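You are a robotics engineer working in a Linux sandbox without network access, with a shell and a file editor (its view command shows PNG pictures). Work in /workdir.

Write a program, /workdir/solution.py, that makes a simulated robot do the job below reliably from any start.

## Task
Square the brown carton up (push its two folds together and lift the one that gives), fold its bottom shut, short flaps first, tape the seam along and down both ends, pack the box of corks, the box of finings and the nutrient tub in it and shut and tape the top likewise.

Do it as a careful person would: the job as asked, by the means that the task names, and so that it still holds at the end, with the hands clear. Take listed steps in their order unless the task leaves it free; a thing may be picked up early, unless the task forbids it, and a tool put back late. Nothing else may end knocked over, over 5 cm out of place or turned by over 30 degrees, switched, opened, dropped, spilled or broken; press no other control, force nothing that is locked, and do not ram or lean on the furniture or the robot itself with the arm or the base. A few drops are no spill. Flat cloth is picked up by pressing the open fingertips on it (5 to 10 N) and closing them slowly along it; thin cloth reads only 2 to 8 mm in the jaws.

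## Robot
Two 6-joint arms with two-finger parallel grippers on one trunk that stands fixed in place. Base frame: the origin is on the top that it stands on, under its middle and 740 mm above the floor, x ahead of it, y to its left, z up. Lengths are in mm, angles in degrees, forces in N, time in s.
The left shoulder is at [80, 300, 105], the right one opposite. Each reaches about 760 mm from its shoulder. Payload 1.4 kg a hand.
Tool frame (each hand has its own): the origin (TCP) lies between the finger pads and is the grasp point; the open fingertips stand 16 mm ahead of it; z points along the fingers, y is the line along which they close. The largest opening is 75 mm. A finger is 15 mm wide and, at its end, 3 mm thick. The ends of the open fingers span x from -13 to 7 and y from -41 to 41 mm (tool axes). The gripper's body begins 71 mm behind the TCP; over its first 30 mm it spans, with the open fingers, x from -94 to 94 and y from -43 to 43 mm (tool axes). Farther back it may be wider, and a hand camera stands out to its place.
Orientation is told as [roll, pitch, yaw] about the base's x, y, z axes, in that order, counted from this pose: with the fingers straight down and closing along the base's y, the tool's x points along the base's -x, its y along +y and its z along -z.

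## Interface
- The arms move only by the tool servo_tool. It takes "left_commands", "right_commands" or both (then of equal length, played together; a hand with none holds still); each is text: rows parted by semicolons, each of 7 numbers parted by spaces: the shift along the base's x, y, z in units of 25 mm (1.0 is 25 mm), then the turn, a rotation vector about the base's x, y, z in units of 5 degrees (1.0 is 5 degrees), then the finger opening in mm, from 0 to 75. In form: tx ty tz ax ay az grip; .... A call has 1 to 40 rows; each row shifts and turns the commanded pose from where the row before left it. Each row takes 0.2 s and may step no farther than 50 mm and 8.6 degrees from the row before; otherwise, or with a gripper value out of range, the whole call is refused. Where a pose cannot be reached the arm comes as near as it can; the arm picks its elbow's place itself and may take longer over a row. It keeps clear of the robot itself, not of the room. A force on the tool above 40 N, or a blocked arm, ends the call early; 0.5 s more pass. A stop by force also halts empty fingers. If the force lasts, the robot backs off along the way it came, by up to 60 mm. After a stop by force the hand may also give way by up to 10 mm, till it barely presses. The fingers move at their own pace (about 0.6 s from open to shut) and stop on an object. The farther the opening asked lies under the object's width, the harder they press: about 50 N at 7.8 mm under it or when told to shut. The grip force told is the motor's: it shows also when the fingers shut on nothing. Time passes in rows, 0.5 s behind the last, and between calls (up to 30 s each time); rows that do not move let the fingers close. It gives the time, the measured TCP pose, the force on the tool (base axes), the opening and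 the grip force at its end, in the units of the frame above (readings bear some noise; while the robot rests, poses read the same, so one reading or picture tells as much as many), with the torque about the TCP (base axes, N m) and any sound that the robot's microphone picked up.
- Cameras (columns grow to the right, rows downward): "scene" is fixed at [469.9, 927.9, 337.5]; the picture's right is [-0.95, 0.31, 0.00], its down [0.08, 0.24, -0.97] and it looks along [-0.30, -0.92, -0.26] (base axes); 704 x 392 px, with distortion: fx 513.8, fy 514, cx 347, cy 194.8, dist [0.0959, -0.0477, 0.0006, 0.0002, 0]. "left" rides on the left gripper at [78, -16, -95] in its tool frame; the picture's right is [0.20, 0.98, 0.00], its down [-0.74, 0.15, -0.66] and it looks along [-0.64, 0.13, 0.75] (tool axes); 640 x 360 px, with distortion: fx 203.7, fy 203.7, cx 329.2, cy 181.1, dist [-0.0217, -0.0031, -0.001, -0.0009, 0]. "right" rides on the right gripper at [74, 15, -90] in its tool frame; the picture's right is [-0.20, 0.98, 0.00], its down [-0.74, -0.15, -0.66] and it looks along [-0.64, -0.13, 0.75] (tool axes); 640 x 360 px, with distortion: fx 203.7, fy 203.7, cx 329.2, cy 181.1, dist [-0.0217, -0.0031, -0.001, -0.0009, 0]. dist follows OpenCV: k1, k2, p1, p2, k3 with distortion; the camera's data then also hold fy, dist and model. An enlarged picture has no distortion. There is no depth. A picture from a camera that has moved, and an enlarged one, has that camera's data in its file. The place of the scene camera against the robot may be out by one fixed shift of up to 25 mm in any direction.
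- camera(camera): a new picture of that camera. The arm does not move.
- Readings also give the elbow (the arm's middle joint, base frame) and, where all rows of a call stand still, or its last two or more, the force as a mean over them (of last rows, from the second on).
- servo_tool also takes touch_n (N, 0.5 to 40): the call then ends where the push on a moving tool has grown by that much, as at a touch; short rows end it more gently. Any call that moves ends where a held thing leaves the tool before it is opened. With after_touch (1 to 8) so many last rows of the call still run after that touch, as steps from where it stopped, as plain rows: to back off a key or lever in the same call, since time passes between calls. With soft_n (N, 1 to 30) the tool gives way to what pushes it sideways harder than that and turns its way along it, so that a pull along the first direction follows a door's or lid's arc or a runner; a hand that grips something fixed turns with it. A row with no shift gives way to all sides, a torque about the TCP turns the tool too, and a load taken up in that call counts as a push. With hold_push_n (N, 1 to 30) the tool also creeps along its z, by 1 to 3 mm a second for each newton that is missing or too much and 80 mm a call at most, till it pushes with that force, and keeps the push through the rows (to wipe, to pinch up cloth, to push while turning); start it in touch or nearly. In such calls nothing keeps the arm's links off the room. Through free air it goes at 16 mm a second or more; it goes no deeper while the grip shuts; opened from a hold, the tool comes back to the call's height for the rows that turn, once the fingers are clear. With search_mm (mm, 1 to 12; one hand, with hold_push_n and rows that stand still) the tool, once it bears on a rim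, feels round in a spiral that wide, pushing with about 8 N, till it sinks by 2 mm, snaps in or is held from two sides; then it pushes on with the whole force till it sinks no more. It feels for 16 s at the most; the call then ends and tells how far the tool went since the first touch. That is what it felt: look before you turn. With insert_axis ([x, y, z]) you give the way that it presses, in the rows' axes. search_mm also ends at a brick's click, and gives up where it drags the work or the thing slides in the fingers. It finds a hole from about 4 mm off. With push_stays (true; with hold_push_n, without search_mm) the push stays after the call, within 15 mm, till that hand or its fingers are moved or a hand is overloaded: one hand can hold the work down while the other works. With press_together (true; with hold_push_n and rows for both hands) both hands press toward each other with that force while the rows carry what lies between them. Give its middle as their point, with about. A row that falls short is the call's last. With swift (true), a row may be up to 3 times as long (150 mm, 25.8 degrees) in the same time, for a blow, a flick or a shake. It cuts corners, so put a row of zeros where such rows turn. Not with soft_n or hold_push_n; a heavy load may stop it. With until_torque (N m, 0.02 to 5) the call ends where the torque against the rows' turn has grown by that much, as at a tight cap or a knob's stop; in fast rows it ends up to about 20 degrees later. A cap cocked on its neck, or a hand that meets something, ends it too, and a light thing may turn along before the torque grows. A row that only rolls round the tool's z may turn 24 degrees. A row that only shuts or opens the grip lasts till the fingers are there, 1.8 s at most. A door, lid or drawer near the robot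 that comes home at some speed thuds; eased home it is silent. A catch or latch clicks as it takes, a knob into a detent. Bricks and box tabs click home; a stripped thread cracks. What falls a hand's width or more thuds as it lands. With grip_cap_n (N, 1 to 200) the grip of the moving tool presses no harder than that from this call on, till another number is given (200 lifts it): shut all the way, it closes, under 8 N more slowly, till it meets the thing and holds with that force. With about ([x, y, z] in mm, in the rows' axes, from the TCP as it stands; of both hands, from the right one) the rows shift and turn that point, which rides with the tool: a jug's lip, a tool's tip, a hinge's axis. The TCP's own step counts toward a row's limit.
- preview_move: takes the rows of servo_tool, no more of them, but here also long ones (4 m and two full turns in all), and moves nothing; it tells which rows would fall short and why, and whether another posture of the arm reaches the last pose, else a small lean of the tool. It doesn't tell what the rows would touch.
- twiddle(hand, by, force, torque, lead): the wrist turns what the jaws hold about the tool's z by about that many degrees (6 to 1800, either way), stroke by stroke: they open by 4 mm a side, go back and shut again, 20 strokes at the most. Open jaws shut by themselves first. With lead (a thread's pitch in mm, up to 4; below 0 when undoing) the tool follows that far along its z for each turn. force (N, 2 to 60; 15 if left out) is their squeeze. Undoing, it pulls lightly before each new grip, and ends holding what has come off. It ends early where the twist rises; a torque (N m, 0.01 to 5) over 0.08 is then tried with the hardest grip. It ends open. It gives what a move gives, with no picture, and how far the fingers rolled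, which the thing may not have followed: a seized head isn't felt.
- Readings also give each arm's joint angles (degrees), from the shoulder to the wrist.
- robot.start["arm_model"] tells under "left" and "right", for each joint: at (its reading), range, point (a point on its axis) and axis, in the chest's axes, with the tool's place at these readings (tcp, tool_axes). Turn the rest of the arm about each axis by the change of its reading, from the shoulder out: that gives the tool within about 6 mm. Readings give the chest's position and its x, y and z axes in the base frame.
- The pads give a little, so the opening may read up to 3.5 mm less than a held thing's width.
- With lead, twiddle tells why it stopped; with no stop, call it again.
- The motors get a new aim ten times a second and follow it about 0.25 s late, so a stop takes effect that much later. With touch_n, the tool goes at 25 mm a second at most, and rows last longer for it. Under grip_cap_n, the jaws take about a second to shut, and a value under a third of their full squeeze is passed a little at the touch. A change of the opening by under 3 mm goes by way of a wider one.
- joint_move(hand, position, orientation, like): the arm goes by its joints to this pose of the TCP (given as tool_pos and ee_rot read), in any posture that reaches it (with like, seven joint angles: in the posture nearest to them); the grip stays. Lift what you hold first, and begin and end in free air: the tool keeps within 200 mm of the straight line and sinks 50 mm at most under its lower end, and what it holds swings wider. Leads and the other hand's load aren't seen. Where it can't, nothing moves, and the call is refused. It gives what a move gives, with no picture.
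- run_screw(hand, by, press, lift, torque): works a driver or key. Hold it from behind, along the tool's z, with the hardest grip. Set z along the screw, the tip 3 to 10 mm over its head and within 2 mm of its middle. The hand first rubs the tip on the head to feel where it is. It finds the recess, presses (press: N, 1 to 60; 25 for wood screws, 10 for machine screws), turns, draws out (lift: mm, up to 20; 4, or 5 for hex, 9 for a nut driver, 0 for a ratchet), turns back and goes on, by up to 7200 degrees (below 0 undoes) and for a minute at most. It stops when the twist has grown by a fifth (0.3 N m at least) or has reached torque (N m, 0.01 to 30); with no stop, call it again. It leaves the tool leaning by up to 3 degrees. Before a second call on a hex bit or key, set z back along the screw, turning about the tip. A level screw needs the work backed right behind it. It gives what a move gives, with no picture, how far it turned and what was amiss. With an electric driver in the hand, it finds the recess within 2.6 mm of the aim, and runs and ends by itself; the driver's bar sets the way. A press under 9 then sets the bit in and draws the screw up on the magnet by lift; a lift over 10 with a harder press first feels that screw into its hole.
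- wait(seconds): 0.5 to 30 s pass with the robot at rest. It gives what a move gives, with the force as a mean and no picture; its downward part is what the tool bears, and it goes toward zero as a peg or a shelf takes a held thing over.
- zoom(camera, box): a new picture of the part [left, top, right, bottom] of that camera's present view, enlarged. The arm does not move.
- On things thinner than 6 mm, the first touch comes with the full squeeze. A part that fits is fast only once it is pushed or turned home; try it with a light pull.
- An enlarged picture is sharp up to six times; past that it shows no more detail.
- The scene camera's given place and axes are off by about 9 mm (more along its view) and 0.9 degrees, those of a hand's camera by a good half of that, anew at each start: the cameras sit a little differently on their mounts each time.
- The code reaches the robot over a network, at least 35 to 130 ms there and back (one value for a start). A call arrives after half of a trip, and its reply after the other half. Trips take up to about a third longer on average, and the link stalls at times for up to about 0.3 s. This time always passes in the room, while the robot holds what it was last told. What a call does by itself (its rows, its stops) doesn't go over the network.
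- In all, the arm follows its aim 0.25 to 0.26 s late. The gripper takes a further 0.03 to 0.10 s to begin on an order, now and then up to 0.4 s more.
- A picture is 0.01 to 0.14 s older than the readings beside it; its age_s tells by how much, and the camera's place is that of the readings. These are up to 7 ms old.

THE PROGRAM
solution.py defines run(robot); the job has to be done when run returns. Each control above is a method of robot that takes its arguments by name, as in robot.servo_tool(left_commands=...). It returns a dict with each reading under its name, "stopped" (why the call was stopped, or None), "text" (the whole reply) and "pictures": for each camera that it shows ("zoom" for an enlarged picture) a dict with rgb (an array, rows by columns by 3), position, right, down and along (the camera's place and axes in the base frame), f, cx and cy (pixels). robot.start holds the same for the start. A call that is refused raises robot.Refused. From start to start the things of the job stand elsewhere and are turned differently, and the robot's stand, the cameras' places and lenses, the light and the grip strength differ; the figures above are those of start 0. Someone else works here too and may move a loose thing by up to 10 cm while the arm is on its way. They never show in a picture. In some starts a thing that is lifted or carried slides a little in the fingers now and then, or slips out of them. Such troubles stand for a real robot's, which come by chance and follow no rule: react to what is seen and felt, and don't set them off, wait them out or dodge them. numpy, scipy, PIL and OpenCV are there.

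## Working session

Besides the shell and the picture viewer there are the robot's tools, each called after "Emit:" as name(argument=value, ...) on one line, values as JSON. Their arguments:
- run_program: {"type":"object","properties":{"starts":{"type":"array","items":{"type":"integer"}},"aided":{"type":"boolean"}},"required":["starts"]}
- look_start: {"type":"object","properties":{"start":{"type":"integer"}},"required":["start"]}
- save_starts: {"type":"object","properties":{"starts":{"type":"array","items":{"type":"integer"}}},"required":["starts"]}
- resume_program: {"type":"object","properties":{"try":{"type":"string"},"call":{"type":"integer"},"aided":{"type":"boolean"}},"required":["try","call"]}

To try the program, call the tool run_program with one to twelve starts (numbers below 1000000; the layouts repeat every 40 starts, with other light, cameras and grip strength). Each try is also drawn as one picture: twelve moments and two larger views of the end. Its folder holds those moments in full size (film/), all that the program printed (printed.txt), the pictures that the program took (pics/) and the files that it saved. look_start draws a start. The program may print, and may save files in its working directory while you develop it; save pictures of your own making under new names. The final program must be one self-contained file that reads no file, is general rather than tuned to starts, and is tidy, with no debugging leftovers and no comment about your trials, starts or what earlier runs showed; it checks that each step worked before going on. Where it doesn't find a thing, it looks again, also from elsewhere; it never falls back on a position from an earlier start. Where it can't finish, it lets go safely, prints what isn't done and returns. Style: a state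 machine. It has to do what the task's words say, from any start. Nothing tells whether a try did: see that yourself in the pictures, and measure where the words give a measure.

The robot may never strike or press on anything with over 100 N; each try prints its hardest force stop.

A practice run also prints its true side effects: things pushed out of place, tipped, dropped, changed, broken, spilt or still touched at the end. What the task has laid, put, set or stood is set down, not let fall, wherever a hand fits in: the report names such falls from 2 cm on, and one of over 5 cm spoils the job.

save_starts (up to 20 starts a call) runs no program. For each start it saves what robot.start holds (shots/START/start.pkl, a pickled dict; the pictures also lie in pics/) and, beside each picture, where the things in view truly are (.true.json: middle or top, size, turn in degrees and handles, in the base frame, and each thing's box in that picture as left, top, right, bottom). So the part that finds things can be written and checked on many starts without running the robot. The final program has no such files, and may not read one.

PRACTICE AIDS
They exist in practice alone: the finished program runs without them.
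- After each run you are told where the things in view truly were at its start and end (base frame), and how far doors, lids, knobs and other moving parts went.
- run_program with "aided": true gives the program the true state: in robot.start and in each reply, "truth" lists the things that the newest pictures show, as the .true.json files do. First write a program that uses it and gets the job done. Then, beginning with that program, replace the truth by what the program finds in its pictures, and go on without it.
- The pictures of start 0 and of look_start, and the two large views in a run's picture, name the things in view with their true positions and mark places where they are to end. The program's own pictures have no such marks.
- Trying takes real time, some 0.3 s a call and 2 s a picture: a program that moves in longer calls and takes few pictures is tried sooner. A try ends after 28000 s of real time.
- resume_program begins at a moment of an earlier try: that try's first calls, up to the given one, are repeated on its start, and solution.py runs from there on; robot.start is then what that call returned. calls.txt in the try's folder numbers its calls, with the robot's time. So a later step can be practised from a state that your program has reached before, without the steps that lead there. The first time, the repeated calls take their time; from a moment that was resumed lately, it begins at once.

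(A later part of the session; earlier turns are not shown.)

```bash
cd /workdir && sed -n 1,470p p/5_job.py
```

```text
# --------------------------------------------------------------------------------------------
# The job
# --------------------------------------------------------------------------------------------

SURVEY_POSTURES = {
    'left': [(40, -5, 10, 70, -25, -60), (48, -29, 24, 58, -56, -103), (55, 5, 0, 75, -45, -100),
             (13, -19, 6, 81, -50, -108), (2, -35, 38, 53, -40, -96), (-7, -34, 38, 69, -45, -93),
             (-6, -21, 13, 85, -44, -87), (0, 6, 3, 65, -49, -105), (-40, 4, -4, 72, -26, -107),
             (-36, -2, 11, 51, -18, -101), (-35, -6, 26, 36, -62, -72), (-21, -4, 5, 83, -46, -22),
             (-69, 27, -28, 78, 58, 80), (-55, 8, 10, 70, 53, 106), (-67, -26, 14, 82, 26, 106),
             (-19, -18, 8, 68, 41, 107), (15, -10, 15, 70, 35, 95)],
    'right': [(-20, 0, 10, 60, 15, 30), (-30, 0, 5, 78, 42, 90), (-11, -7, 17, 74, 39, 85),
              (11, -31, 30, 64, 36, 92), (9, -2, 22, 39, 60, 85), (20, -5, 5, 52, 29, 111),
              (19, 40, -53, 80, 69, 87), (28, 10, 4, 67, 39, 81), (28, -11, 11, 77, 45, 95),
              (21, -3, 7, 73, 24, 73), (37, 13, -20, 82, 10, 73), (35, -2, -11, 83, 41, 54),
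              (50, 19, -16, 80, 24, 24), (42, -21, -2, 80, -4, -81), (65, 9, 8, 65, -51, -98),
              (52, -31, 29, 63, -47, -99)]}
EYES = {'left': (vec(160, 220, 370), vec(370, 250, 330)),
        'right': (vec(150, -150, 360), vec(370, -230, 330))}
END_EYES = {'left': (vec(330, 250, 360), vec(560, 290, 250)),
            'right': (vec(330, -230, 350), vec(70, -150, 280))}
OTHER_END_EYES = {'left': (vec(600, 220, 200), vec(70, 170, 260)),
                  'right': (vec(600, -130, 220), vec(260, -120, 380))}
FAR_EYES = {'left': (vec(400, 150, 340), vec(540, 170, 270))}
GUN_EYES = {'left': (vec(420, 360, 270), vec(330, 560, 280), vec(200, 480, 320))}
ROUND_A_THING = vec((60, 70, 190), (40, -80, 190), (-60, 20, 220))

# Where the carton is put for each step, so that both hands can reach it.
SQUARING = Frame((347, -28, BOARD_TOP), 23)
CROSSWISE = Frame((328, -8, STILTS_RIM), -75)
LENGTHWISE = Frame((323, 52, STILTS_RIM), 13)
PACKING = Frame((322, 45, UPRIGHT_RIM), 10)

# The work needs the room between these two lines for itself.
WORK_RIGHT, WORK_LEFT = -290, 425

GUN_BALLS = [(80, -23, -7, 58), (150, 15, -7, 32), (182, 32, -7, 28), (-40, 0, -7, 20), (-95, 0, -7, 20)]
GUN_MASS, GUN_HANDLE = .37, 22
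FOLDING = (0, 10, 20, 30, 40, 50, 60, 75, 88)

# Ways into the carton as (x, y, height, tilt); the last point is where the thing is set down.
# They leave the far end empty, where the short flap has to be bent right over.
BERTHS = {'end': [(-50, -5, 210, 0), (-55, 0, 160, 0), (-72, -5, 125, 0), (-79, -10, 87, 0)],
          'left': [(-15, -5, 200, 15), (-6, 15, 165, 18), (4, 22, 135, 22), (10, 25, 110, 26),
                   (10, 26, 85, 26), (4, 26, 0, 26)],
          'right': [(-15, 0, 200, -8), (-6, -10, 165, -14), (5, -18, 135, -16), (12, -22, 110, -18),
                    (12, -23, 80, -18), (4, -23, 0, -18)]}

STEPS = ('squaring the carton up', 'folding the bottom shut', 'taping the bottom',
         *(f'packing the {name}' for name in ITEMS), 'folding the top shut', 'taping the top',
         'putting the tape gun back')
MOST_STATES, MOST_TROUBLES, MOST_TAPINGS = 170, 14, 3

Grasp = namedtuple('Grasp', 'merit goal width')


class Roller:
    """Steers the roller of the held tape gun in the frame of the shut carton's top."""

    def __init__(self, body, top):
        self.body, self.arm, self.top = body, body.left, top
        self.trim = ZERO

    def goal(self, place, lean, force=ZERO):
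        for less in range(12):
            R = self.top.R @ rot_y(lean - less) @ tool(-90, 0)
            p = self.top(*place) - R @ self.arm.contact
            if self.arm.joints_for(p, R)[1] > 5:
                break
        return Goal(p, R, None, self.top.along(*force))

    def where(self):
        return self.top.local(self.arm.where(self.arm.contact))

    def to(self, x, z, lean, push=0, press=0, within=8):
        """Goes to a point of the seam's plane, and makes up for drag where it exerts no force.

        A push away from the robot would slide the carton, so the right hand meets it.
        """
        against = self.top.along(-.4 * max(push, 0), 0, self.body.right.force[2])
        free = vec(abs(push) < 1.5, 1, press < 1.5)
        for _ in range(4):
            self.body.go(self.goal(vec(x, 0, z) + self.trim, lean, vec(push, 0, -press)),
                         Goal(force=against) if norm(against - self.body.right.force) > .1 else None, step=5)
            miss = vec(x, 0, z) - self.where()
            self.trim = np.clip(self.trim + np.clip(.6 * miss * free, -7, 7), -20, 20)
            if np.abs(miss * free).max() < within:
                break
        if (np.abs(miss) > (40, 25, 30)).any():
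            raise Trouble('the roller of the tape gun does not follow the carton')
        return self.where()

    def ease(self, x, z, lean, press=0):
        """Takes the force off, and with it what has been added to make up for drag."""
        self.trim = self.trim * (0, 1, 0)
        self.body.go(left=self.goal(vec(x, 0, z) + self.trim, lean, -press * UP), step=5)

    def find_wall(self, expected, touch):
        """Shifts the frame after a carton that has been felt off its place."""
        self.top = Frame(self.top(touch[0] - expected, 0, 0), self.top.yaw)


class Job:
    """A state machine: each state is a method that does its step and returns the next state."""

    def __init__(self, robot):
        self.body = Body(robot)
        self.left, self.right = self.body.arms
        self.to_do, self.troubles, self.alarmed = list(STEPS), 0, False
        self.survey_views, self.board = [], None
        self.items, self.in_hand, self.packed = {}, None, {}
        self.gun = self.gun_home = self.gun_place = self.gun_in_hand = self.roller = None
        self.carton = self.destination = self.taped_side = None
        self.least_fold, self.bends, self.tapings = 84, 0, 0

    def run(self):
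        state = self.survey
        for _ in range(MOST_STATES):
            state = self.enter(state)
            if not state or self.troubles > MOST_TROUBLES:
                break
        self.finish()

    def enter(self, state):
        try:
            return state()
        except Trouble as trouble:
            print(f'{state.__name__}: {trouble}')
            self.troubles += 1
            return {self.survey: self.survey, self.take_gun: self.seek_gun}.get(state, self.recover)

    def tick_off(self, step):
        self.to_do = [other for other in self.to_do if other != step]

    def finish(self):
        for arm in self.body.arms:
            with contextlib.suppress(Trouble):
                self.free_hand(arm)
        print('Not done: ' + ', '.join(self.to_do) if self.to_do else 'The job is done.')

    # ---- Knowing where things are ----

    @property
    def frame(self):
        return self.carton.frame

    @property
    def upper_side(self):
        return 'top' if self.carton.upright else 'bottom'

    def note_item(self, name, box):
        self.items[name] = self.body.obstacles[name] = box

    def note_gun(self, gun):
        self.gun = gun
        self.body.obstacles[GUN] = Box(gun.origin, vec(308, 126, 58), gun.R)

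    def note_carton(self, carton, destination=None):
        """While the carton is being moved, it may be at either end of its way."""
        self.carton, self.destination = carton, destination or carton
        self.body.obstacles.update({CARTON: carton.room(), 'destination': self.destination.room()})

    def inspect(self, target, arms, eyes=EYES):
        """Pictures of a place from several sides; after each trouble the sides differ a little."""
        chance, views = np.random.default_rng(self.troubles), []
        for places in zip(*(eyes[arm.name] for arm in arms)):
            for arm, eye in zip(arms, places):
                with contextlib.suppress(Trouble):
                    self.body.face(arm, eye + chance.normal(0, min(25, 6 * self.troubles), 3), target)
            views += self.body.pictures(*arms)
        return views

    def roam(self, arm):
        """Pictures from all over the table."""
        body, views = self.body, []
        chance = np.random.default_rng(self.troubles)
        for q in SURVEY_POSTURES[arm.name]:
            q = vec(*q) + chance.uniform(-6, 6, 6) * (1, 0, 0, 0, 1, 1) * bool(self.troubles)
            with contextlib.suppress(Trouble):
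                if not body.obstacles or body.clearance(arm, q, 75)[0] > 25:
                    body.move(arm, Goal(*arm.pose(q), 75))
                    views += body.pictures(arm)
        return views

    def seek(self, find, arm, views):
        """Finds a thing in some pictures, or else in more from elsewhere."""
        with contextlib.suppress(Trouble):
            return find(views)
        return find(views + self.roam(arm))

    def locate_carton(self, arms, eyes=EYES):
        frames = {self.frame, self.destination.frame}
        room = self.destination.room()
        views = self.inspect(room.centre if self.destination.lies else self.destination.frame(0, 0, -30), arms, eyes)
        self.note_carton(self.seek(partial(find_carton, frames=frames), self.left, views))
        if self.upper_side == self.taped_side:     # tape hides the edges of the flaps
            self.note_carton(self.carton._replace(flaps=SHUT))
        return views

    def locate_gun(self):
        views = self.inspect(self.gun_place.origin, [self.left], GUN_EYES)
        self.note_gun(self.seek(find_gun, self.left, views))

    def is_inside(self, point):
        return self.carton.upright and self.carton.room().distance(point) < -10

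    def locate_item(self, name):
        """Looks closely where a thing should be, and failing that all over the table."""
        def look_inside():
            eyes = [self.frame(x, -15, 240) for x in (-50, 30)] if self.carton.upright else []
            return self.inspect(self.frame(0, 0, -70), [self.right], {'right': eyes})

        floor = Box(self.frame(0, 0, FLOOR / 2 - UPRIGHT_RIM), vec(LENGTH, WIDTH, FLOOR), self.frame.R)
        floors = [self.board, floor] if self.carton.upright else [self.board]
        for _ in range(2):
            place = self.items[name].centre
            views = (look_inside() if self.is_inside(place)
                     else self.inspect(place, [self.right], {'right': place + ROUND_A_THING}))
            with contextlib.suppress(Trouble):
                self.note_item(name, find_item(views, name, floors, place))
                break
            self.note_item(name, find_item(views + self.roam(self.right) + look_inside(), name, floors))
        if self.is_inside(self.items[name].centre):
            self.packed[name] = self.frame.local(self.items.pop(name).centre)
            del self.body.obstacles[name]
            self.tick_off(f'packing the {name}')

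    def confirm(self, in_place, name):
        """Ends a step whose last look before touching is amiss, unless the thing was just sought."""
        self.alarmed = not in_place and not self.alarmed
        if self.alarmed:
            raise Trouble(f'the {name} does not seem to be where it was')
        return in_place

    def approach_carton(self, left, right):
        for arm, goal in ((self.right, right), (self.left, left)):
            self.body.move(arm, goal)
        self.confirm(carton_stays(self.body.pictures(*self.body.arms), self.carton), CARTON)

    def expect_arrival(self, arms, within, what):
        if any(norm(arm.where(arm.contact) - arm.p - arm.R @ arm.contact) > within for arm in arms):
            raise Trouble(what)

    def survey(self):
        views = self.survey_views = self.survey_views[-33:] + self.roam(self.left) + self.roam(self.right)
        if not calibrate(self.body.arms, views):
            raise Trouble('the pictures of the two hands do not agree')
        self.board = find_board(views)
        self.note_carton(find_flat(views))
        for name in ITEMS:
            self.note_item(name, find_item(views, name, [self.board]))
        self.note_gun(find_gun(views))
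        self.gun_home = self.gun_place = self.gun
        if self.gun.origin[1] < WORK_LEFT:
            aside = min(WORK_LEFT + 25, self.board.points()[:, 1].max() - 38)
            self.gun_place = Frame((self.board.centre[0] + 55, aside, GUN_HEIGHT), self.gun.yaw)
        self.survey_views = []
        return self.make_room

    # ---- Getting out of trouble ----

    def free_hand(self, arm):
        """Takes a hand away from what it touches, and sets down what it holds."""
        body = self.body
        if arm.held and arm.width < (GUN_HANDLE if arm is self.left else self.in_hand[1].size.min()) - 8:
            arm.let_go()
            if arm is self.right:
                name, held = self.in_hand
                self.items[name] = held._replace(centre=vec(*arm.where()[:2], 35))
        pinches = not arm.held and arm.grip == 0 and arm.width > 1
        here = Goal(*arm.pose(), min(75, arm.width + 25) if pinches else None)
        body.go_one(arm, here, hold=2)
        if body.clearance(arm, arm.q)[0] < 10:
            back = UP if arm.held else unit(UP - 2 * here.R[:, 2])
            with contextlib.suppress(Trouble):
                for distance in (40, 80, 130) if arm.held else (35, 75):
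                    body.go_one(arm, arm.leaning(here.p + distance * back, here.R), step=12)
        if arm.held and arm is self.left:
            self.lay_gun()
        elif arm.held:
            self.set_aside()
        arm.let_go()
        body.move(arm, arm.rest)

    def recover(self):
        self.body.wait(1)
        try:
            self.free_hand(self.left)
        finally:
            self.free_hand(self.right)
        return self.seek_all

    def seek_gun(self):
        self.body.wait(1)
        self.free_hand(self.left)
        self.locate_gun()
        return self.check_shut

    def seek_all(self):
        self.locate_carton(self.body.arms)
        self.locate_gun()
        for name in list(self.items):
            self.locate_item(name)
        return self.make_room

    # ---- Handling the three things ----

    def best_grasp(self, name, box, packing=False):
        """The way to take a thing from above that keeps farthest from its neighbours."""
        arm, upright = self.right, np.abs(box.R[2]).argmax()
        down = -box.R[:, upright] * np.sign(box.R[2, upright])
        across, along = sorted((k for k in range(3) if k != upright), key=lambda k: box.size[k])
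        width, reach = box.size[across], max(0, box.size[along] / 2 - 26)
        round_top = name == TUB and upright == 2
        rise = 4 if name == TUB and not round_top else box.size[upright] / 2 - 9
        level = np.c_[np.cross(box.R[:, across], down), box.R[:, across], down]
        grip, grasps = min(75, width + 22), []
        for turn, lean, sway, offset in itertools.product(
                range(0, 360, 15 if round_top else 180),
                (0,) if packing else (0, -12, 12, -24, 24, -34, 34),
                (0,) if packing or round_top else (0, -9, 9),
                (min(reach, 9),) if packing else {0, reach, -reach}):
            R = level @ rot_z(turn)
            goal = Goal(box.centre - R @ (offset, 0, rise), R @ rot_y(lean) @ rot_x(sway), grip)
            if arm.can_reach(goal):
                q, margin = arm.joints_for(goal.p, goal.R)
                gap = self.body.clearance(arm, q, grip, (name,), table=False)[0]
                merit = (min(gap, 14) + .3 * min(margin, 12) - .15 * abs(lean) - .6 * abs(sway)
                         - .1 * abs(offset) - .01 * abs(q[5]))
                grasps.append(Grasp(merit, goal, width))
        return max(grasps, key=lambda grasp: grasp.merit, default=Grasp(-np.inf, None, width))

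    def reach_for(self, arm, name, goal, heights):
        """Lowers a hand round a thing, looking twice on the way. Returns where the thing lies."""
        body, box = self.body, self.body.obstacles[name]
        body.move(arm, arm.above(goal._replace(grip=75), heights[0]))
        for height in heights:
            if height < heights[0]:
                body.go_one(arm, arm.above(goal, height), step=12)
                body.settle(arm)
            score, seen = refit_item(body.pictures(arm), name, box)
            in_place = score > .4 and norm(seen.centre - box.centre) < 25
            if not in_place:
                break
            turn = seen.R @ box.R.T
            goal, box = Goal(seen.centre + turn @ (goal.p - box.centre), turn @ goal.R, goal.grip), seen
        self.confirm(in_place, name)
        if norm(arm.above(goal, heights[-1]).p - arm.p) > 3:
            body.go_one(arm, arm.above(goal, heights[-1]), step=12)
            body.settle(arm)
        body.go_one(arm, goal, step=8)
        return box

    def pick(self, name, packing=False):
        """Lifts a thing with the right hand. Returns how it lies in the tool frame."""
        body, arm = self.body, self.right
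        grasp = self.best_grasp(name, self.items[name], packing)
        if grasp.goal is None:
            raise Trouble(f'the {name} is out of reach')
        box = self.items[name] = self.reach_for(arm, name, grasp.goal, (70, 32))
        self.expect_arrival([arm], 14, f'the fingers do not get round the {name}')
        p, R = arm.pose()
        body.go(right=Goal(grip=0), grip_cap_n=20)
        if abs(arm.width - grasp.width + 1) > 7:
            raise Trouble(f'the {name} is not in the fingers')
        held = Box((box.centre - p) @ R * (1, 0, 1), box.size, arm.R.T @ box.R)
        del body.obstacles[name]
        self.in_hand = name, held
        arm.held = [(*centre, grasp.width / 2 + 6) for centre in
                    held._replace(size=np.maximum(box.size - grasp.width, 0)).points()]
        body.go(right=arm.above(Goal(arm.p, arm.R), 85), step=15)
        return held

    def parking_goal(self, name, held):
        """Where to set a held thing down: flat, in a row to the right of the working area."""
        arm = self.right
        axes = self.items[name].R
        upright = np.abs(axes[2]).argmax()
        up = axes[:, upright] * np.sign(axes[2, upright])
        axes = Rotation.align_vectors([UP], [up])[0].as_matrix() @ axes
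        long = axes[:, max((k for k in range(3) if k != upright), key=lambda k: held.size[k])]
        others = [box for other, box in self.items.items() if other != name]
        board_end = self.board.points()[:, 1].min()
        for y, x in itertools.product(np.arange(WORK_RIGHT - 32, min(WORK_RIGHT - 55, board_end - 65), -10),
                                      range(230, 460, 5)):
            options = []
            for turn in range(0, 360, 30 if name == TUB else 180):
                box = Box(vec(x, y, held.size[upright] / 2 - 2), held.size, rot_z(turn - bearing(long)) @ axes)
                edge = self.board._replace(size=self.board.size + 900 * UP).distance(box.points(3))
                if edge.max() < -8:
                    box = box._replace(centre=box.centre + BOARD_TOP * UP)
                elif edge.min() < 8:
                    continue
                if any(other.distance(box.points(5)).min() < 20 for other in others):
                    continue
                R = box.R @ held.R.T
                goal = Goal(box.centre - R @ held.centre, R)
                q, margin = arm.joints_for(goal.p, R)
                if margin > 6 and self.body.clearance(arm, q, table=False)[0] > 10:
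                    options.append((norm(q - arm.q), goal, box))
            if options:
                _, goal, box = min(options, key=lambda option: option[0])
                if self.best_grasp(name, box.placed(vec(-15, 0, 0), np.eye(3)), packing=True).goal:
                    return goal, box
        raise Trouble(f'there is no room to set the {name} aside')

    def set_aside(self):
        body, arm = self.body, self.right
        goal, box = self.parking_goal(*self.in_hand)
        body.move(arm, arm.above(goal, 85))
        body.go(right=[arm.above(goal, 20), goal], step=10, hold=1)
        body.go(right=Goal(grip=min(75, arm.width + 16)))
        arm.let_go()
        self.note_item(self.in_hand[0], box)
        body.go(right=arm.above(goal, 70), step=15)

    def make_room(self):
        in_the_way = [name for name, box in self.items.items() if box.centre[1] > WORK_RIGHT - 15
                      or box.points()[:, 1].max() > WORK_RIGHT + 15 or not self.best_grasp(name, box, True).goal]
        if in_the_way:
            self.pick(max(in_the_way, key=lambda name: min(8, self.best_grasp(name, self.items[name]).merit)))
            self.set_aside()
            return self.make_room
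        return self.check_carton if self.gun.near(self.gun_place, 25, 12) else self.shift_gun

    # ---- Handling the tape gun ----

    def measure_gun(self):
        """The gun may slide in the fingers, so the place of its roller is taken from a picture."""
        origin, R = self.gun_in_hand = fit_held_gun(self.body.pictures(self.left), self.left)
        self.left.contact = origin + R @ GUN_ROLLER

    def fetch_gun(self):
        body, arm = self.body, self.left
        gun = self.reach_for(arm, GUN, Goal(self.gun(*GUN_GRASP), tool(self.gun.yaw + 180, 90), 56), (110, 45))
        body.go(left=Goal(grip=0))
        if abs(arm.width - GUN_HANDLE) > 6:
            raise Trouble('the tape gun is not in the fingers')
        arm.mass, arm.mass_centre, arm.held = GUN_MASS, vec(50, 0, 0), GUN_BALLS
        self.gun_in_hand = (gun.centre - arm.p) @ arm.R, arm.R.T @ gun.R
        del body.obstacles[GUN]
        body.go(left=arm.above(Goal(arm.p, arm.R), 100), step=15)
        self.measure_gun()

    def lay_gun(self):
        body, arm = self.body, self.left
        R = self.gun_place.R @ self.gun_in_hand[1].T
        goal = Goal(self.gun_place.origin - R @ self.gun_in_hand[0], R)
        body.move(arm, arm.above(goal, 80))
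        body.go(left=arm.above(goal, 25), step=12)
        body.settle(arm)
        body.go(left=goal, step=8, hold=1)
        arm.let_go()
        body.go(left=goal)
        body.go(left=Goal(grip=56))
        self.note_gun(self.gun_place)
        body.go(left=arm.above(goal, 100))

    def shift_gun(self):
        self.fetch_gun()
        self.lay_gun()
        self.locate_gun()
        return self.make_room

    # ---- Choosing the next step from what the carton looks like ----

    def check_carton(self):
        self.locate_carton(self.body.arms)
        frame, opening, flaps = self.carton
        if opening < 10 and not frame.near(SQUARING, 14, 4):
```

```bash
cd /workdir && sed -n 470,892p p/5_job.py
```

```text
        if opening < 10 and not frame.near(SQUARING, 14, 4):
            return self.drag
        if opening < 78:
            return self.square_up
        self.tick_off('squaring the carton up')
        if self.carton.lies:
            return self.stand_up
        if min(flaps.left, flaps.right) > 68:
            return self.check_tape
        if max(flaps.left, flaps.right) > 30:
            return self.fold_longs
        if self.carton.upright:
            place, state = PACKING, self.pack if self.items else self.fold_top_shorts
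        elif min(flaps.near, flaps.far) < self.least_fold:
            place, state = CROSSWISE, self.fold_bottom_shorts
        else:
            place, state = LENGTHWISE, self.fold_longs
        if frame.near(place, 22, 8):
            return state
        self.note_carton(self.carton, self.carton._replace(frame=place))
        return self.slide_carton

    # ---- Squaring the carton up ----

    def drag(self):
        """Slides the flat carton toward its place under a fingertip of each hand."""
        body, start = self.body, self.frame
        turn = np.clip(wrap(SQUARING.yaw - start.yaw), -50, 50)
        middle, end = Frame(start(0, WIDTH / 2, 0), start.yaw), Frame(SQUARING(0, WIDTH / 2, 0), start.yaw + turn)
        across = rot_z(-start.yaw - turn / 2) @ (0, 1, 0)
        spot = across * min(145, 95 / max(abs(across[0]), .1))

        def place(share, side):
            return middle.toward(end, share)(*spot * side)

        def hands(share, height=0, press=0, pull=0, extra=(ZERO, ZERO)):
            return [arm.leaning(place(share, arm.side) + more + (9 + height) * UP, tool(-25 * arm.side, 85),
                                FINGERTIP, 0,
                                pull * unit(place(share + .01, arm.side) - place(share, arm.side)) - press * UP)
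                    for arm, more in zip(body.arms, extra)]

        self.approach_carton(*hands(0, 50))
        self.note_carton(self.carton, self.carton.at(*end(0, -WIDTH / 2, 0)[:2], end.yaw))
        body.go_both([hands(0), hands(0, 0, 6)], step=15)
        grips = [arm.where() - place(0, arm.side) for arm in body.arms]
        body.go_both([hands(share, 0, 6, 2.5) for share in (.1, .25, .5, .75, 1)], step=14, hold=1)
        lags = [(place(1, arm.side) + grip - arm.where()) * (1, 1, 0) for arm, grip in zip(body.arms, grips)]
        body.go(*hands(1, 0, 6, 2.5, np.clip(lags, -25, 25)), step=8, hold=1)
        rests = [(arm.where() - place(1, arm.side)) * (1, 1, 0) for arm in body.arms]
        body.go_both([hands(1, height, extra=rests) for height in (0, 15, 70)], step=14)
        return self.check_carton

    def square_up(self):
        """Pushes the folds together, lifts the one that gives, and bends it past square."""
        body, (carton, opening, _) = self.body, self.carton
        stop = tool(min(carton.yaw + 90, 102), 31, 90)

        def pusher(angle, force=0, gap=0, rise=0):
            y, z = 121 + WIDTH * cos(angle) + 2 * sin(angle) + gap, 142 * sin(angle) - 4 + rise
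            pitch = np.interp(angle, (45, 65, 90), (58, 50, 45))
            return tip(carton(0, y, z), tool(carton.yaw - 90, pitch), 60, carton.along(0, -force, 0))

        def hands(angle, force):
            return pusher(angle, force), tip(carton(0, -116, 0), stop, 0, carton.along(0, .9 * force, -3))

        self.approach_carton(pusher(opening, 0, 7, 50), tip(carton(0, -130, 50), stop, 0))
        self.note_carton(self.carton, self.carton._replace(opening=87))
        body.go(pusher(opening, 0, 8, 2), tip(carton(0, -125, -1), stop), step=12, hold=1)
        for angle, force in ((2, 3), (2.5, 10), (3, 17), (4.5, 23), (7, 25), (12, 24), (18, 18), (28, 11),
                             (45, 6)):
            if angle > opening - 1:
                body.go(*hands(angle, force if opening < 10 else 5), step=6)
        self.expect_arrival(body.arms, 35, 'the carton does not open')
        body.go_both([hands(angle, 3) for angle in (max(65, opening), 90, 115, 133)], step=10)
        body.wait(5)
        body.go(left=[pusher(angle) for angle in (115, 100, 85, 70)],
                right=[tip(carton(0, -116, 0), stop)] * 3 + [tip(carton(0, -145, 40), stop)], step=15)
        return self.check_carton

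    def pinch_flap(self, goal):
        self.body.settle(self.left)
        self.body.go(left=goal, step=12, hold=1)
        self.body.go(left=Goal(grip=0))
        if not 1 < self.left.width < 9:
            raise Trouble('the flap is not in the fingers')

    def stand_up(self):
        """Takes the tube by its upper bottom flap and stands it on its top flaps."""
        body, arm, (carton, opening, _) = self.body, self.left, self.carton
        p = carton(112, 32 + WIDTH * cos(opening), WIDTH * sin(opening) + 6)
        for slant in range(55, 71, 5):
            R = tool(carton.yaw + 180 + slant, 0, -90)
            if abs(arm.inverse(p, R)[4]) < 72:
                break
        self.approach_carton(Goal(p + carton.along(42, 10, 0), R, 44), self.right.rest)
        self.pinch_flap(Goal(p, R))
        self.note_carton(self.carton, Carton(CROSSWISE, 90, OPEN))
        end, way = CROSSWISE(-32, -77, 62), []
        for share in np.linspace(0, 1, 10):
            place, tilt = p + (end - p) * share, 90 * share
            place[2] = BOARD_TOP + 8 + 239 * sin(tilt) + (p[2] - BOARD_TOP) * cos(tilt)
            yaw = carton.yaw + wrap(CROSSWISE.yaw + 90 - carton.yaw) * share
            way.append(Goal(place, rot_z(yaw) @ rot_y(-tilt) @ carton.R.T @ R))
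        arm.mass = .09
        body.go(left=way, step=15, turn_step=5)
        arm.let_go()
        body.go(left=Goal(end), step=5)
        body.go(left=Goal(grip=44))
        body.go(left=Goal(CROSSWISE(-60, -77, 108), tool(CROSSWISE.yaw, 18)))
        return self.check_carton

    def slide_carton(self):
        """Turns and slides the standing carton by a long flap."""
        body, start, end = self.body, self.frame, self.destination.frame
        pitch = 60 if self.carton.upright else 30
        self.approach_carton(Goal(start(-20, 77, 110), tool(start.yaw - 6, pitch - 8), 50), self.right.rest)
        self.pinch_flap(Goal(start(-12, 77, 60), tool(start.yaw, pitch)))
        frames = [start.toward(end, share) for share in np.linspace(0, 1, 9)]
        body.go(left=[Goal(frame(-12, 77, 62), tool(frame.yaw, pitch)) for frame in frames],
                step=12, turn_step=4, hold=1)
        body.go(left=Goal(grip=40))
        body.go(left=Goal(end(-12, 77, 105), tool(end.yaw - 8, pitch - 8)))
        return self.check_carton

    # ---- Folding the flaps ----

    def fold_bottom_shorts(self):
        """Bends both short flaps so far in that they spring back to level."""
        body, carton = self.body, self.frame

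        def hands(x, z, pitch):
            return (tip(carton(-x, 0, z), tool(carton.yaw + 10, pitch), 0),
                    tip(carton(x, 0, z), tool(carton.yaw + 155, pitch), 0))

        self.approach_carton(*hands(140, 62, 40))
        body.go_both([hands(*point) for point in (
            (118, 60, 40), (100, 56, 42), (80, 45, 45), (65, 20, 48), (62, -5, 50), (66, -28, 55),
            (82, -48, 62), (103 + 6 * min(self.bends, 3), -50, 66))], step=10)
        body.wait(10)
        body.go_both([hands(66, -20, 55), hands(90, 50, 42), hands(150, 70, 35)], step=15)
        self.bends += 1
        self.least_fold = 85 - self.bends
        return self.check_carton

    def on_far_flap(self, angle, force, gap=0, radius=55):
        """The goal that has the left hand pull the far flap when that is folded by an angle."""
        carton, out = self.frame, vec(cos(angle), 0, sin(angle))
        place = vec(LENGTH / 2 - radius * sin(angle), 10, radius * cos(angle)) + (10 + gap) * out
        return self.left.leaning(carton(*place), tool(carton.yaw - 12, 68), FINGERTIP, 0,
                                 -force * carton.along(*out))

    def fold_top_shorts(self):
        """The things inside keep the near flap from being bent over, so the right hand stays on it."""
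        body, carton = self.body, self.frame

        def on_near_flap(angle, force, gap=0):
            out = vec(-cos(angle), 0, sin(angle))
            place = vec(42 * sin(angle) - LENGTH / 2, -22, 42 * cos(angle)) + (8 + gap) * out
            return tip(carton(*place), tool(carton.yaw + 25, 30), 0, -force * carton.along(*out))

        self.approach_carton(self.on_far_flap(0, 0, 12, 100), on_near_flap(0, 0, 20))
        body.go(left=self.on_far_flap(0, 0, 22), step=12)
        flaps, self.bends = self.carton.flaps, 0
        for angle in (0, 10, 20, 35, 50, 65, 80, 95, 110):
            far, near = (np.clip(1 + .2 * (angle - rest), 0, 4) for rest in (flaps.far, flaps.near))
            body.go(self.on_far_flap(angle, far), on_near_flap(angle, 1.2 * near), step=8, hold=1)
        self.right.contact = vec(7, 0, -20)
        body.go(right=Goal(force=-15 * UP))
        return self.bend_far_flap

    def bend_far_flap(self):
        body, hook = self.body, self.on_far_flap
        if self.bends:
            body.move(self.left, hook(90, 0, 90))
            body.go(left=[hook(80, 0, 20), hook(90, 2), hook(110, 4)], step=10)
        body.go(left=[hook(angle, 4 + self.bends) for angle in (125, 140, 153)], step=5, hold=1)
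        body.wait(8)
        body.go(left=[hook(125, 2), hook(95, 0), hook(90, 0, 30), hook(90, 0, 90)], step=15)
        self.bends += 1
        views = self.inspect(self.frame(0, 0, -30), [self.left], FAR_EYES)
        self.note_carton(find_flap(views, self.carton.folded(near=110), 'far'))
        return self.bend_far_flap if self.carton.flaps.far < 84 and self.bends < 3 else self.fold_longs

    def on_long_flap(self, arm, x, angle, force=None, gap=0, radius=64):
        """The goal that has a hand push the long flap on its side when that is folded by an angle."""
        carton, rest = self.frame, np.clip(getattr(self.carton.flaps, arm.name) - 5, 0, 75)
        if force is None:
            force = np.clip(1 + .3 * (angle - rest), 0, 4 + .04 * angle)
        angle = max(angle, rest)
        y = WIDTH / 2 - radius * sin(angle) + (4 + gap) * cos(angle)
        z = radius * cos(angle) + (8 + gap) * sin(angle)
        push = -force * carton.along(0, arm.side * cos(angle), sin(angle))
        if arm is self.left:
            return tip(carton(x, y + 3, z), tool(carton.yaw - 58, 21), 0, push)
        return tip(carton(x, -y - 26, z), tool(carton.yaw + 45, 33), 60, push)

    def fold_longs(self):
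        return self.fold_top_longs if self.carton.upright else self.fold_bottom_longs

    def fold_bottom_longs(self):
        body, left, right = self.body, self.left, self.right

        def hands(angle, force=None, gap=0):
            return (self.on_long_flap(left, 30, angle, force, gap),
                    self.on_long_flap(right, 55, angle, force, gap))

        self.approach_carton(*hands(0, 0, 25))
        right.contact = vec(0, 31, 12)
        self.least_fold = 180       # should the long flaps catch, the short ones are bent again
        body.go_both([hands(angle) for angle in FOLDING[:5]], step=4)
        self.expect_arrival(body.arms, 22, 'the long flaps catch on the short ones')
        body.go_both([hands(angle) for angle in FOLDING[5:]] + [hands(90, 9)], step=4, hold=1)
        body.wait(3)
        body.go(left=tip(self.frame(15, 45, 8), left.R, 0, -9 * UP), step=8, hold=1)
        return self.hold_shut

    def fold_top_longs(self):
        """The left flap goes first and holds the near one down; each hand steadies the carton in turn."""
        body, left, right, carton = self.body, self.left, self.right, self.frame
        body.move(left, self.on_long_flap(left, -25, 0, 0, 25))
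        body.go(left=[self.on_long_flap(left, -25, angle, radius=64 - .15 * angle) for angle in FOLDING]
                + [self.on_long_flap(left, -25, 90, 10, radius=50)], step=4, hold=1)
        self.expect_arrival([left], 25, 'the left flap does not go down')
        body.wait(1.5)
        if right.force.any():
            body.go(right=[Goal(), tip(carton(-80, -22, 25), right.R), tip(carton(-135, -40, 40), right.R)],
                    step=12)
        right.contact = vec(0, 31, 12)
        body.move(right, self.on_long_flap(right, -3, 0, 0, 25))
        pushes = [self.on_long_flap(right, -3, angle) for angle in FOLDING] + [self.on_long_flap(right, -3, 90, 9)]
        body.go([Goal(force=goal.force * (-1, -1, 0) - 8 * UP) for goal in pushes], pushes, step=4, hold=1)
        body.wait(5)
        return self.hold_shut

    def over_seam(self, height, force=0):
        """The goal that has a finger of the right hand over each long flap."""
        return tip(self.frame(64, 0, height), tool(self.frame.yaw + 65, 48), 75, -force * UP)

    def hold_shut(self):
        """The open right hand takes over both long flaps, and the left hand leaves."""
        body, left, right, carton = self.body, self.left, self.right, self.frame
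        self.expect_arrival(body.arms, 25, 'the long flaps do not go down')
        right.contact, x = PAD, carton.local(left.where())[0]
        body.go(right=[tip(carton(60, -45, 18), right.R), self.over_seam(22, 2), self.over_seam(8, 4),
                       self.over_seam(8, 13)], step=8, hold=1)
        body.go(left=[Goal(), tip(carton(x, 45, 25), left.R), tip(carton(x, 100, 75), left.R)], step=12)
        self.note_carton(self.carton._replace(flaps=SHUT))
        return self.check_shut

    def hold_again(self):
        """The right hand goes back onto flaps that have stayed down."""
        self.approach_carton(self.left.rest, self.over_seam(70))
        self.body.go(right=[self.over_seam(8, force) for force in (0, 4, 13)], step=8, hold=1)
        return self.check_shut

    def check_shut(self):
        self.locate_carton([self.left])
        if min(self.carton.flaps.left, self.carton.flaps.right) < 68:
            raise Trouble('a long flap has sprung up again')
        self.note_carton(self.carton._replace(flaps=SHUT))
        self.tick_off(f'folding the {self.upper_side} shut')
        return self.take_gun

    # ---- Taping ----

    def take_gun(self):
        self.fetch_gun()
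        if self.left.contact[2] > 2:
            raise Trouble('the tape gun has slid toward the fingertips')
        self.roller = Roller(self.body, Frame(self.frame(0, 0, 3), self.frame.yaw))
        self.body.move(self.left, self.roller.goal(vec(-150, 0, 40), 20))
        return self.tape_near_end

    def tape_near_end(self):
        body, roller = self.body, self.roller
        self.taped_side = self.upper_side
        self.tapings += 1
        body.go(right=Goal(force=-23 * UP))
        body.go(left=roller.goal(vec(-144, 0, -50), 20), step=12)
        self.measure_gun()
        roller.to(-140, -56, 20, within=4)
        roller.to(-128, -56, 20)
        roller.to(-123, -56, 20, push=3)
        for z in (-56, -43, -29, -16):
            roller.to(-122, z, 20, push=6)
        self.measure_gun()
        roller.find_wall(-123, roller.to(-122, -12, 20, push=2))
        roller.to(-123, -2, 20, push=1.5)
        roller.to(-122, 11, 20, within=4)
        roller.to(-113, 15, 20, within=5)
        roller.to(-104, 15, 20, within=5)
        return self.tape_seam

    def tape_seam(self):
        """Once the roller bears on the seam, the right hand moves over to the carton's edge."""
        body, roller, top = self.body, self.roller, self.roller.top
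        roller.to(-103, 9, 20, press=3)
        roller.to(-100, 9, 20, press=7)
        roller.to(-88, 9, 20, press=8)
        roller.to(-76, 9, 20, press=8)
        roller.ease(-72, 9, 16, press=4)
        lifted, beside = tool(top.yaw + 65, 38), tool(min(top.yaw + 80, 95), 28)
        body.go(right=[tip(top(64, 0, 3), lifted), tip(top(70, -10, 25), lifted)], step=8, hold=2)
        body.go(right=[tip(top(50, -55, 25), beside, 60), tip(top(30, -58, 2), beside),
                       tip(top(30, -58, 0), beside, 60, -14 * UP)], step=10, hold=2)
        for x in range(-58, 100, 25):
            roller.to(x, 9, 20 + .2 * max(x, 0), press=8, within=12)
        self.measure_gun()
        roller.to(100, 9, 46, press=7, within=6)
        roller.ease(106, 12, 52)
        return self.tape_far_end

    def tape_far_end(self):
        """Rolls the tape down the far end, and tips the gun till its blade cuts."""
        body, roller = self.body, self.roller
        body.go(right=Goal(force=-20 * UP))
        roller.to(122, 11, 56, within=6)
        roller.to(131, 1, 56, within=5)
        roller.to(129, -12, 56, within=4)
        roller.find_wall(123, roller.to(123, -12, 56, push=-3))
        for z in (-13, -27, -41, -54, -64):
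            roller.to(122, z, 56, push=-7.5)
        body.last_sound = ''
        for lean in (48, 42, 36):
            roller.to(122, -62, lean, push=-7, within=14)
            if body.last_sound == 'snap':
                break
        roller.ease(126, -62, lean)
        body.go(left=[roller.goal(vec(153, 0, -50), lean), roller.goal(vec(156, 20, 38), 22)], step=12)
        return self.return_gun

    def return_gun(self):
        top, R = self.roller.top, self.right.R
        self.body.go(right=[Goal(), tip(top(30, -58, 25), R), tip(top(10, -150, 40), tool(75, 35))], step=12)
        if self.carton.upright:
            self.gun_place = self.gun_home
        self.measure_gun()
        self.lay_gun()
        return self.check_tape

    def check_tape(self):
        views = self.locate_carton(self.body.arms, END_EYES)
        bare = bare_spots(views, self.frame)
        if bare:
            bare = bare_spots(views + self.locate_carton(self.body.arms, OTHER_END_EYES), self.frame)
        if not bare:
            self.tick_off(f'taping the {self.upper_side}')
        elif self.tapings < MOST_TAPINGS:
            print(f'The {self.upper_side} lacks tape at {bare} spots.')
            if bare > 12 and self.taped_side:
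                self.taped_side = None
                return self.check_carton
            return self.hold_again
        elif bare > 3:
            return None
        self.note_carton(self.carton._replace(flaps=SHUT))
        return self.check_gun if self.carton.upright else self.turn_over

    def check_gun(self):
        self.locate_gun()
        if not self.gun.near(self.gun_home, 25, 12):
            return self.shift_gun
        self.tick_off('putting the tape gun back')
        return None

    # ---- Turning over and packing ----

    def turn_over(self):
        """Lifts the carton between the hands; the right one rolls it over, the left is the pivot."""
        body = self.body
        start = Frame(self.frame(0, 0, -55), self.frame.yaw)
        aloft, end = Frame((335, 40, 205), -8), Frame(PACKING(5, 0, -45), PACKING.yaw - 2)

        def hands(frame, roll, force=7, gap=0, rise=0, heading=0, pitch=0):
            slope = 30 + pitch / 5
            return (tip(frame(0, 79 + gap + 7 * sin(slope), rise), tool(-75, slope), 0,
                        frame.along(0, -force, 0)),
                    tip(frame(0, -79 - gap - 26 * sin(pitch), rise), tool(frame.yaw + 90 + heading, pitch, roll),
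                        50, frame.along(0, force, 0)))

        askew = dict(heading=min(-17, -5 - start.yaw), pitch=6)
        self.approach_carton(*hands(start, -90, 0, 25, **askew))
        self.note_carton(self.carton, Carton(PACKING, 90, OPEN))
        body.go_both([hands(start, -90, 0, **askew), hands(start, -90, **askew)], step=8, hold=1)
        self.expect_arrival(body.arms, 20, 'the carton is not between the hands')
        body.go_both([hands(start, -90, rise=20, **askew), hands(aloft, -90)], step=10, turn_step=4, hold=1)
        body.go_both([hands(aloft, roll) for roll in range(-60, 91, 30)], hold=1)
        body.go_both([hands(Frame(end(5, 0, 50), 2), 90, pitch=20), hands(end, 90, pitch=26)], step=10, hold=1)
        body.go_both([hands(end, 90, 0, pitch=26), hands(end, 90, 0, 30, 20, -10, 26)], step=10)
        self.tapings = 0
        return self.check_carton

    def pack(self):
        body, arm, carton = self.body, self.right, self.frame
        tub_lies = TUB in self.items and abs(self.items[TUB].R[2, 2]) < .7
        name = next(name for name in ((FININGS, CORKS, TUB) if tub_lies else (TUB, CORKS, FININGS))
                    if name in self.items)
        body.move(self.left, self.left.rest)
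        held = self.pick(name, packing=True)
        end_is_free = all(x > -45 for x, _, _ in self.packed.values())
        berth = 'left' if name == CORKS else 'end' if end_is_free else 'right'
        depth, forward = held.points()[:, 2].max(), held.points()[:, 0].max() if name != TUB else 25
        way = [arm.leaning(carton(-35, 0, FLAP + 35 + depth - held.centre[2]), tool(carton.yaw, 90), held.centre)]
        for x, y, z, tilt in BERTHS[berth]:
            lowest = FLOOR + 1 + depth * cos(tilt) + arm.width / 2 * abs(sin(tilt))
            place = carton(max(x, forward - 103), y, max(z, lowest) - UPRIGHT_RIM)
            way.append(arm.leaning(place, carton.R @ rot_x(tilt) @ tool(0, 90)))
        body.move(arm, way[0])
        self.confirm(carton_stays(body.pictures(*body.arms), self.carton), CARTON)
        body.go(right=way[1:], step=15, turn_step=4, hold=1)
        self.expect_arrival([arm], 28, f'the {name} does not go down into the carton')
        body.go(right=Goal(grip=min(75, arm.width + (20 if berth == 'left' else 13))))
        arm.let_go()
        body.go(right=way[-2::-1], step=20, turn_step=5)
        self.items[name] = held.placed(way[-1].p, way[-1].R)
        self.locate_item(name)
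        if name not in self.packed:
            raise Trouble(f'the {name} is not in the carton')
        return self.pack if self.items else self.check_carton


def run(robot):
    Job(robot).run()
```

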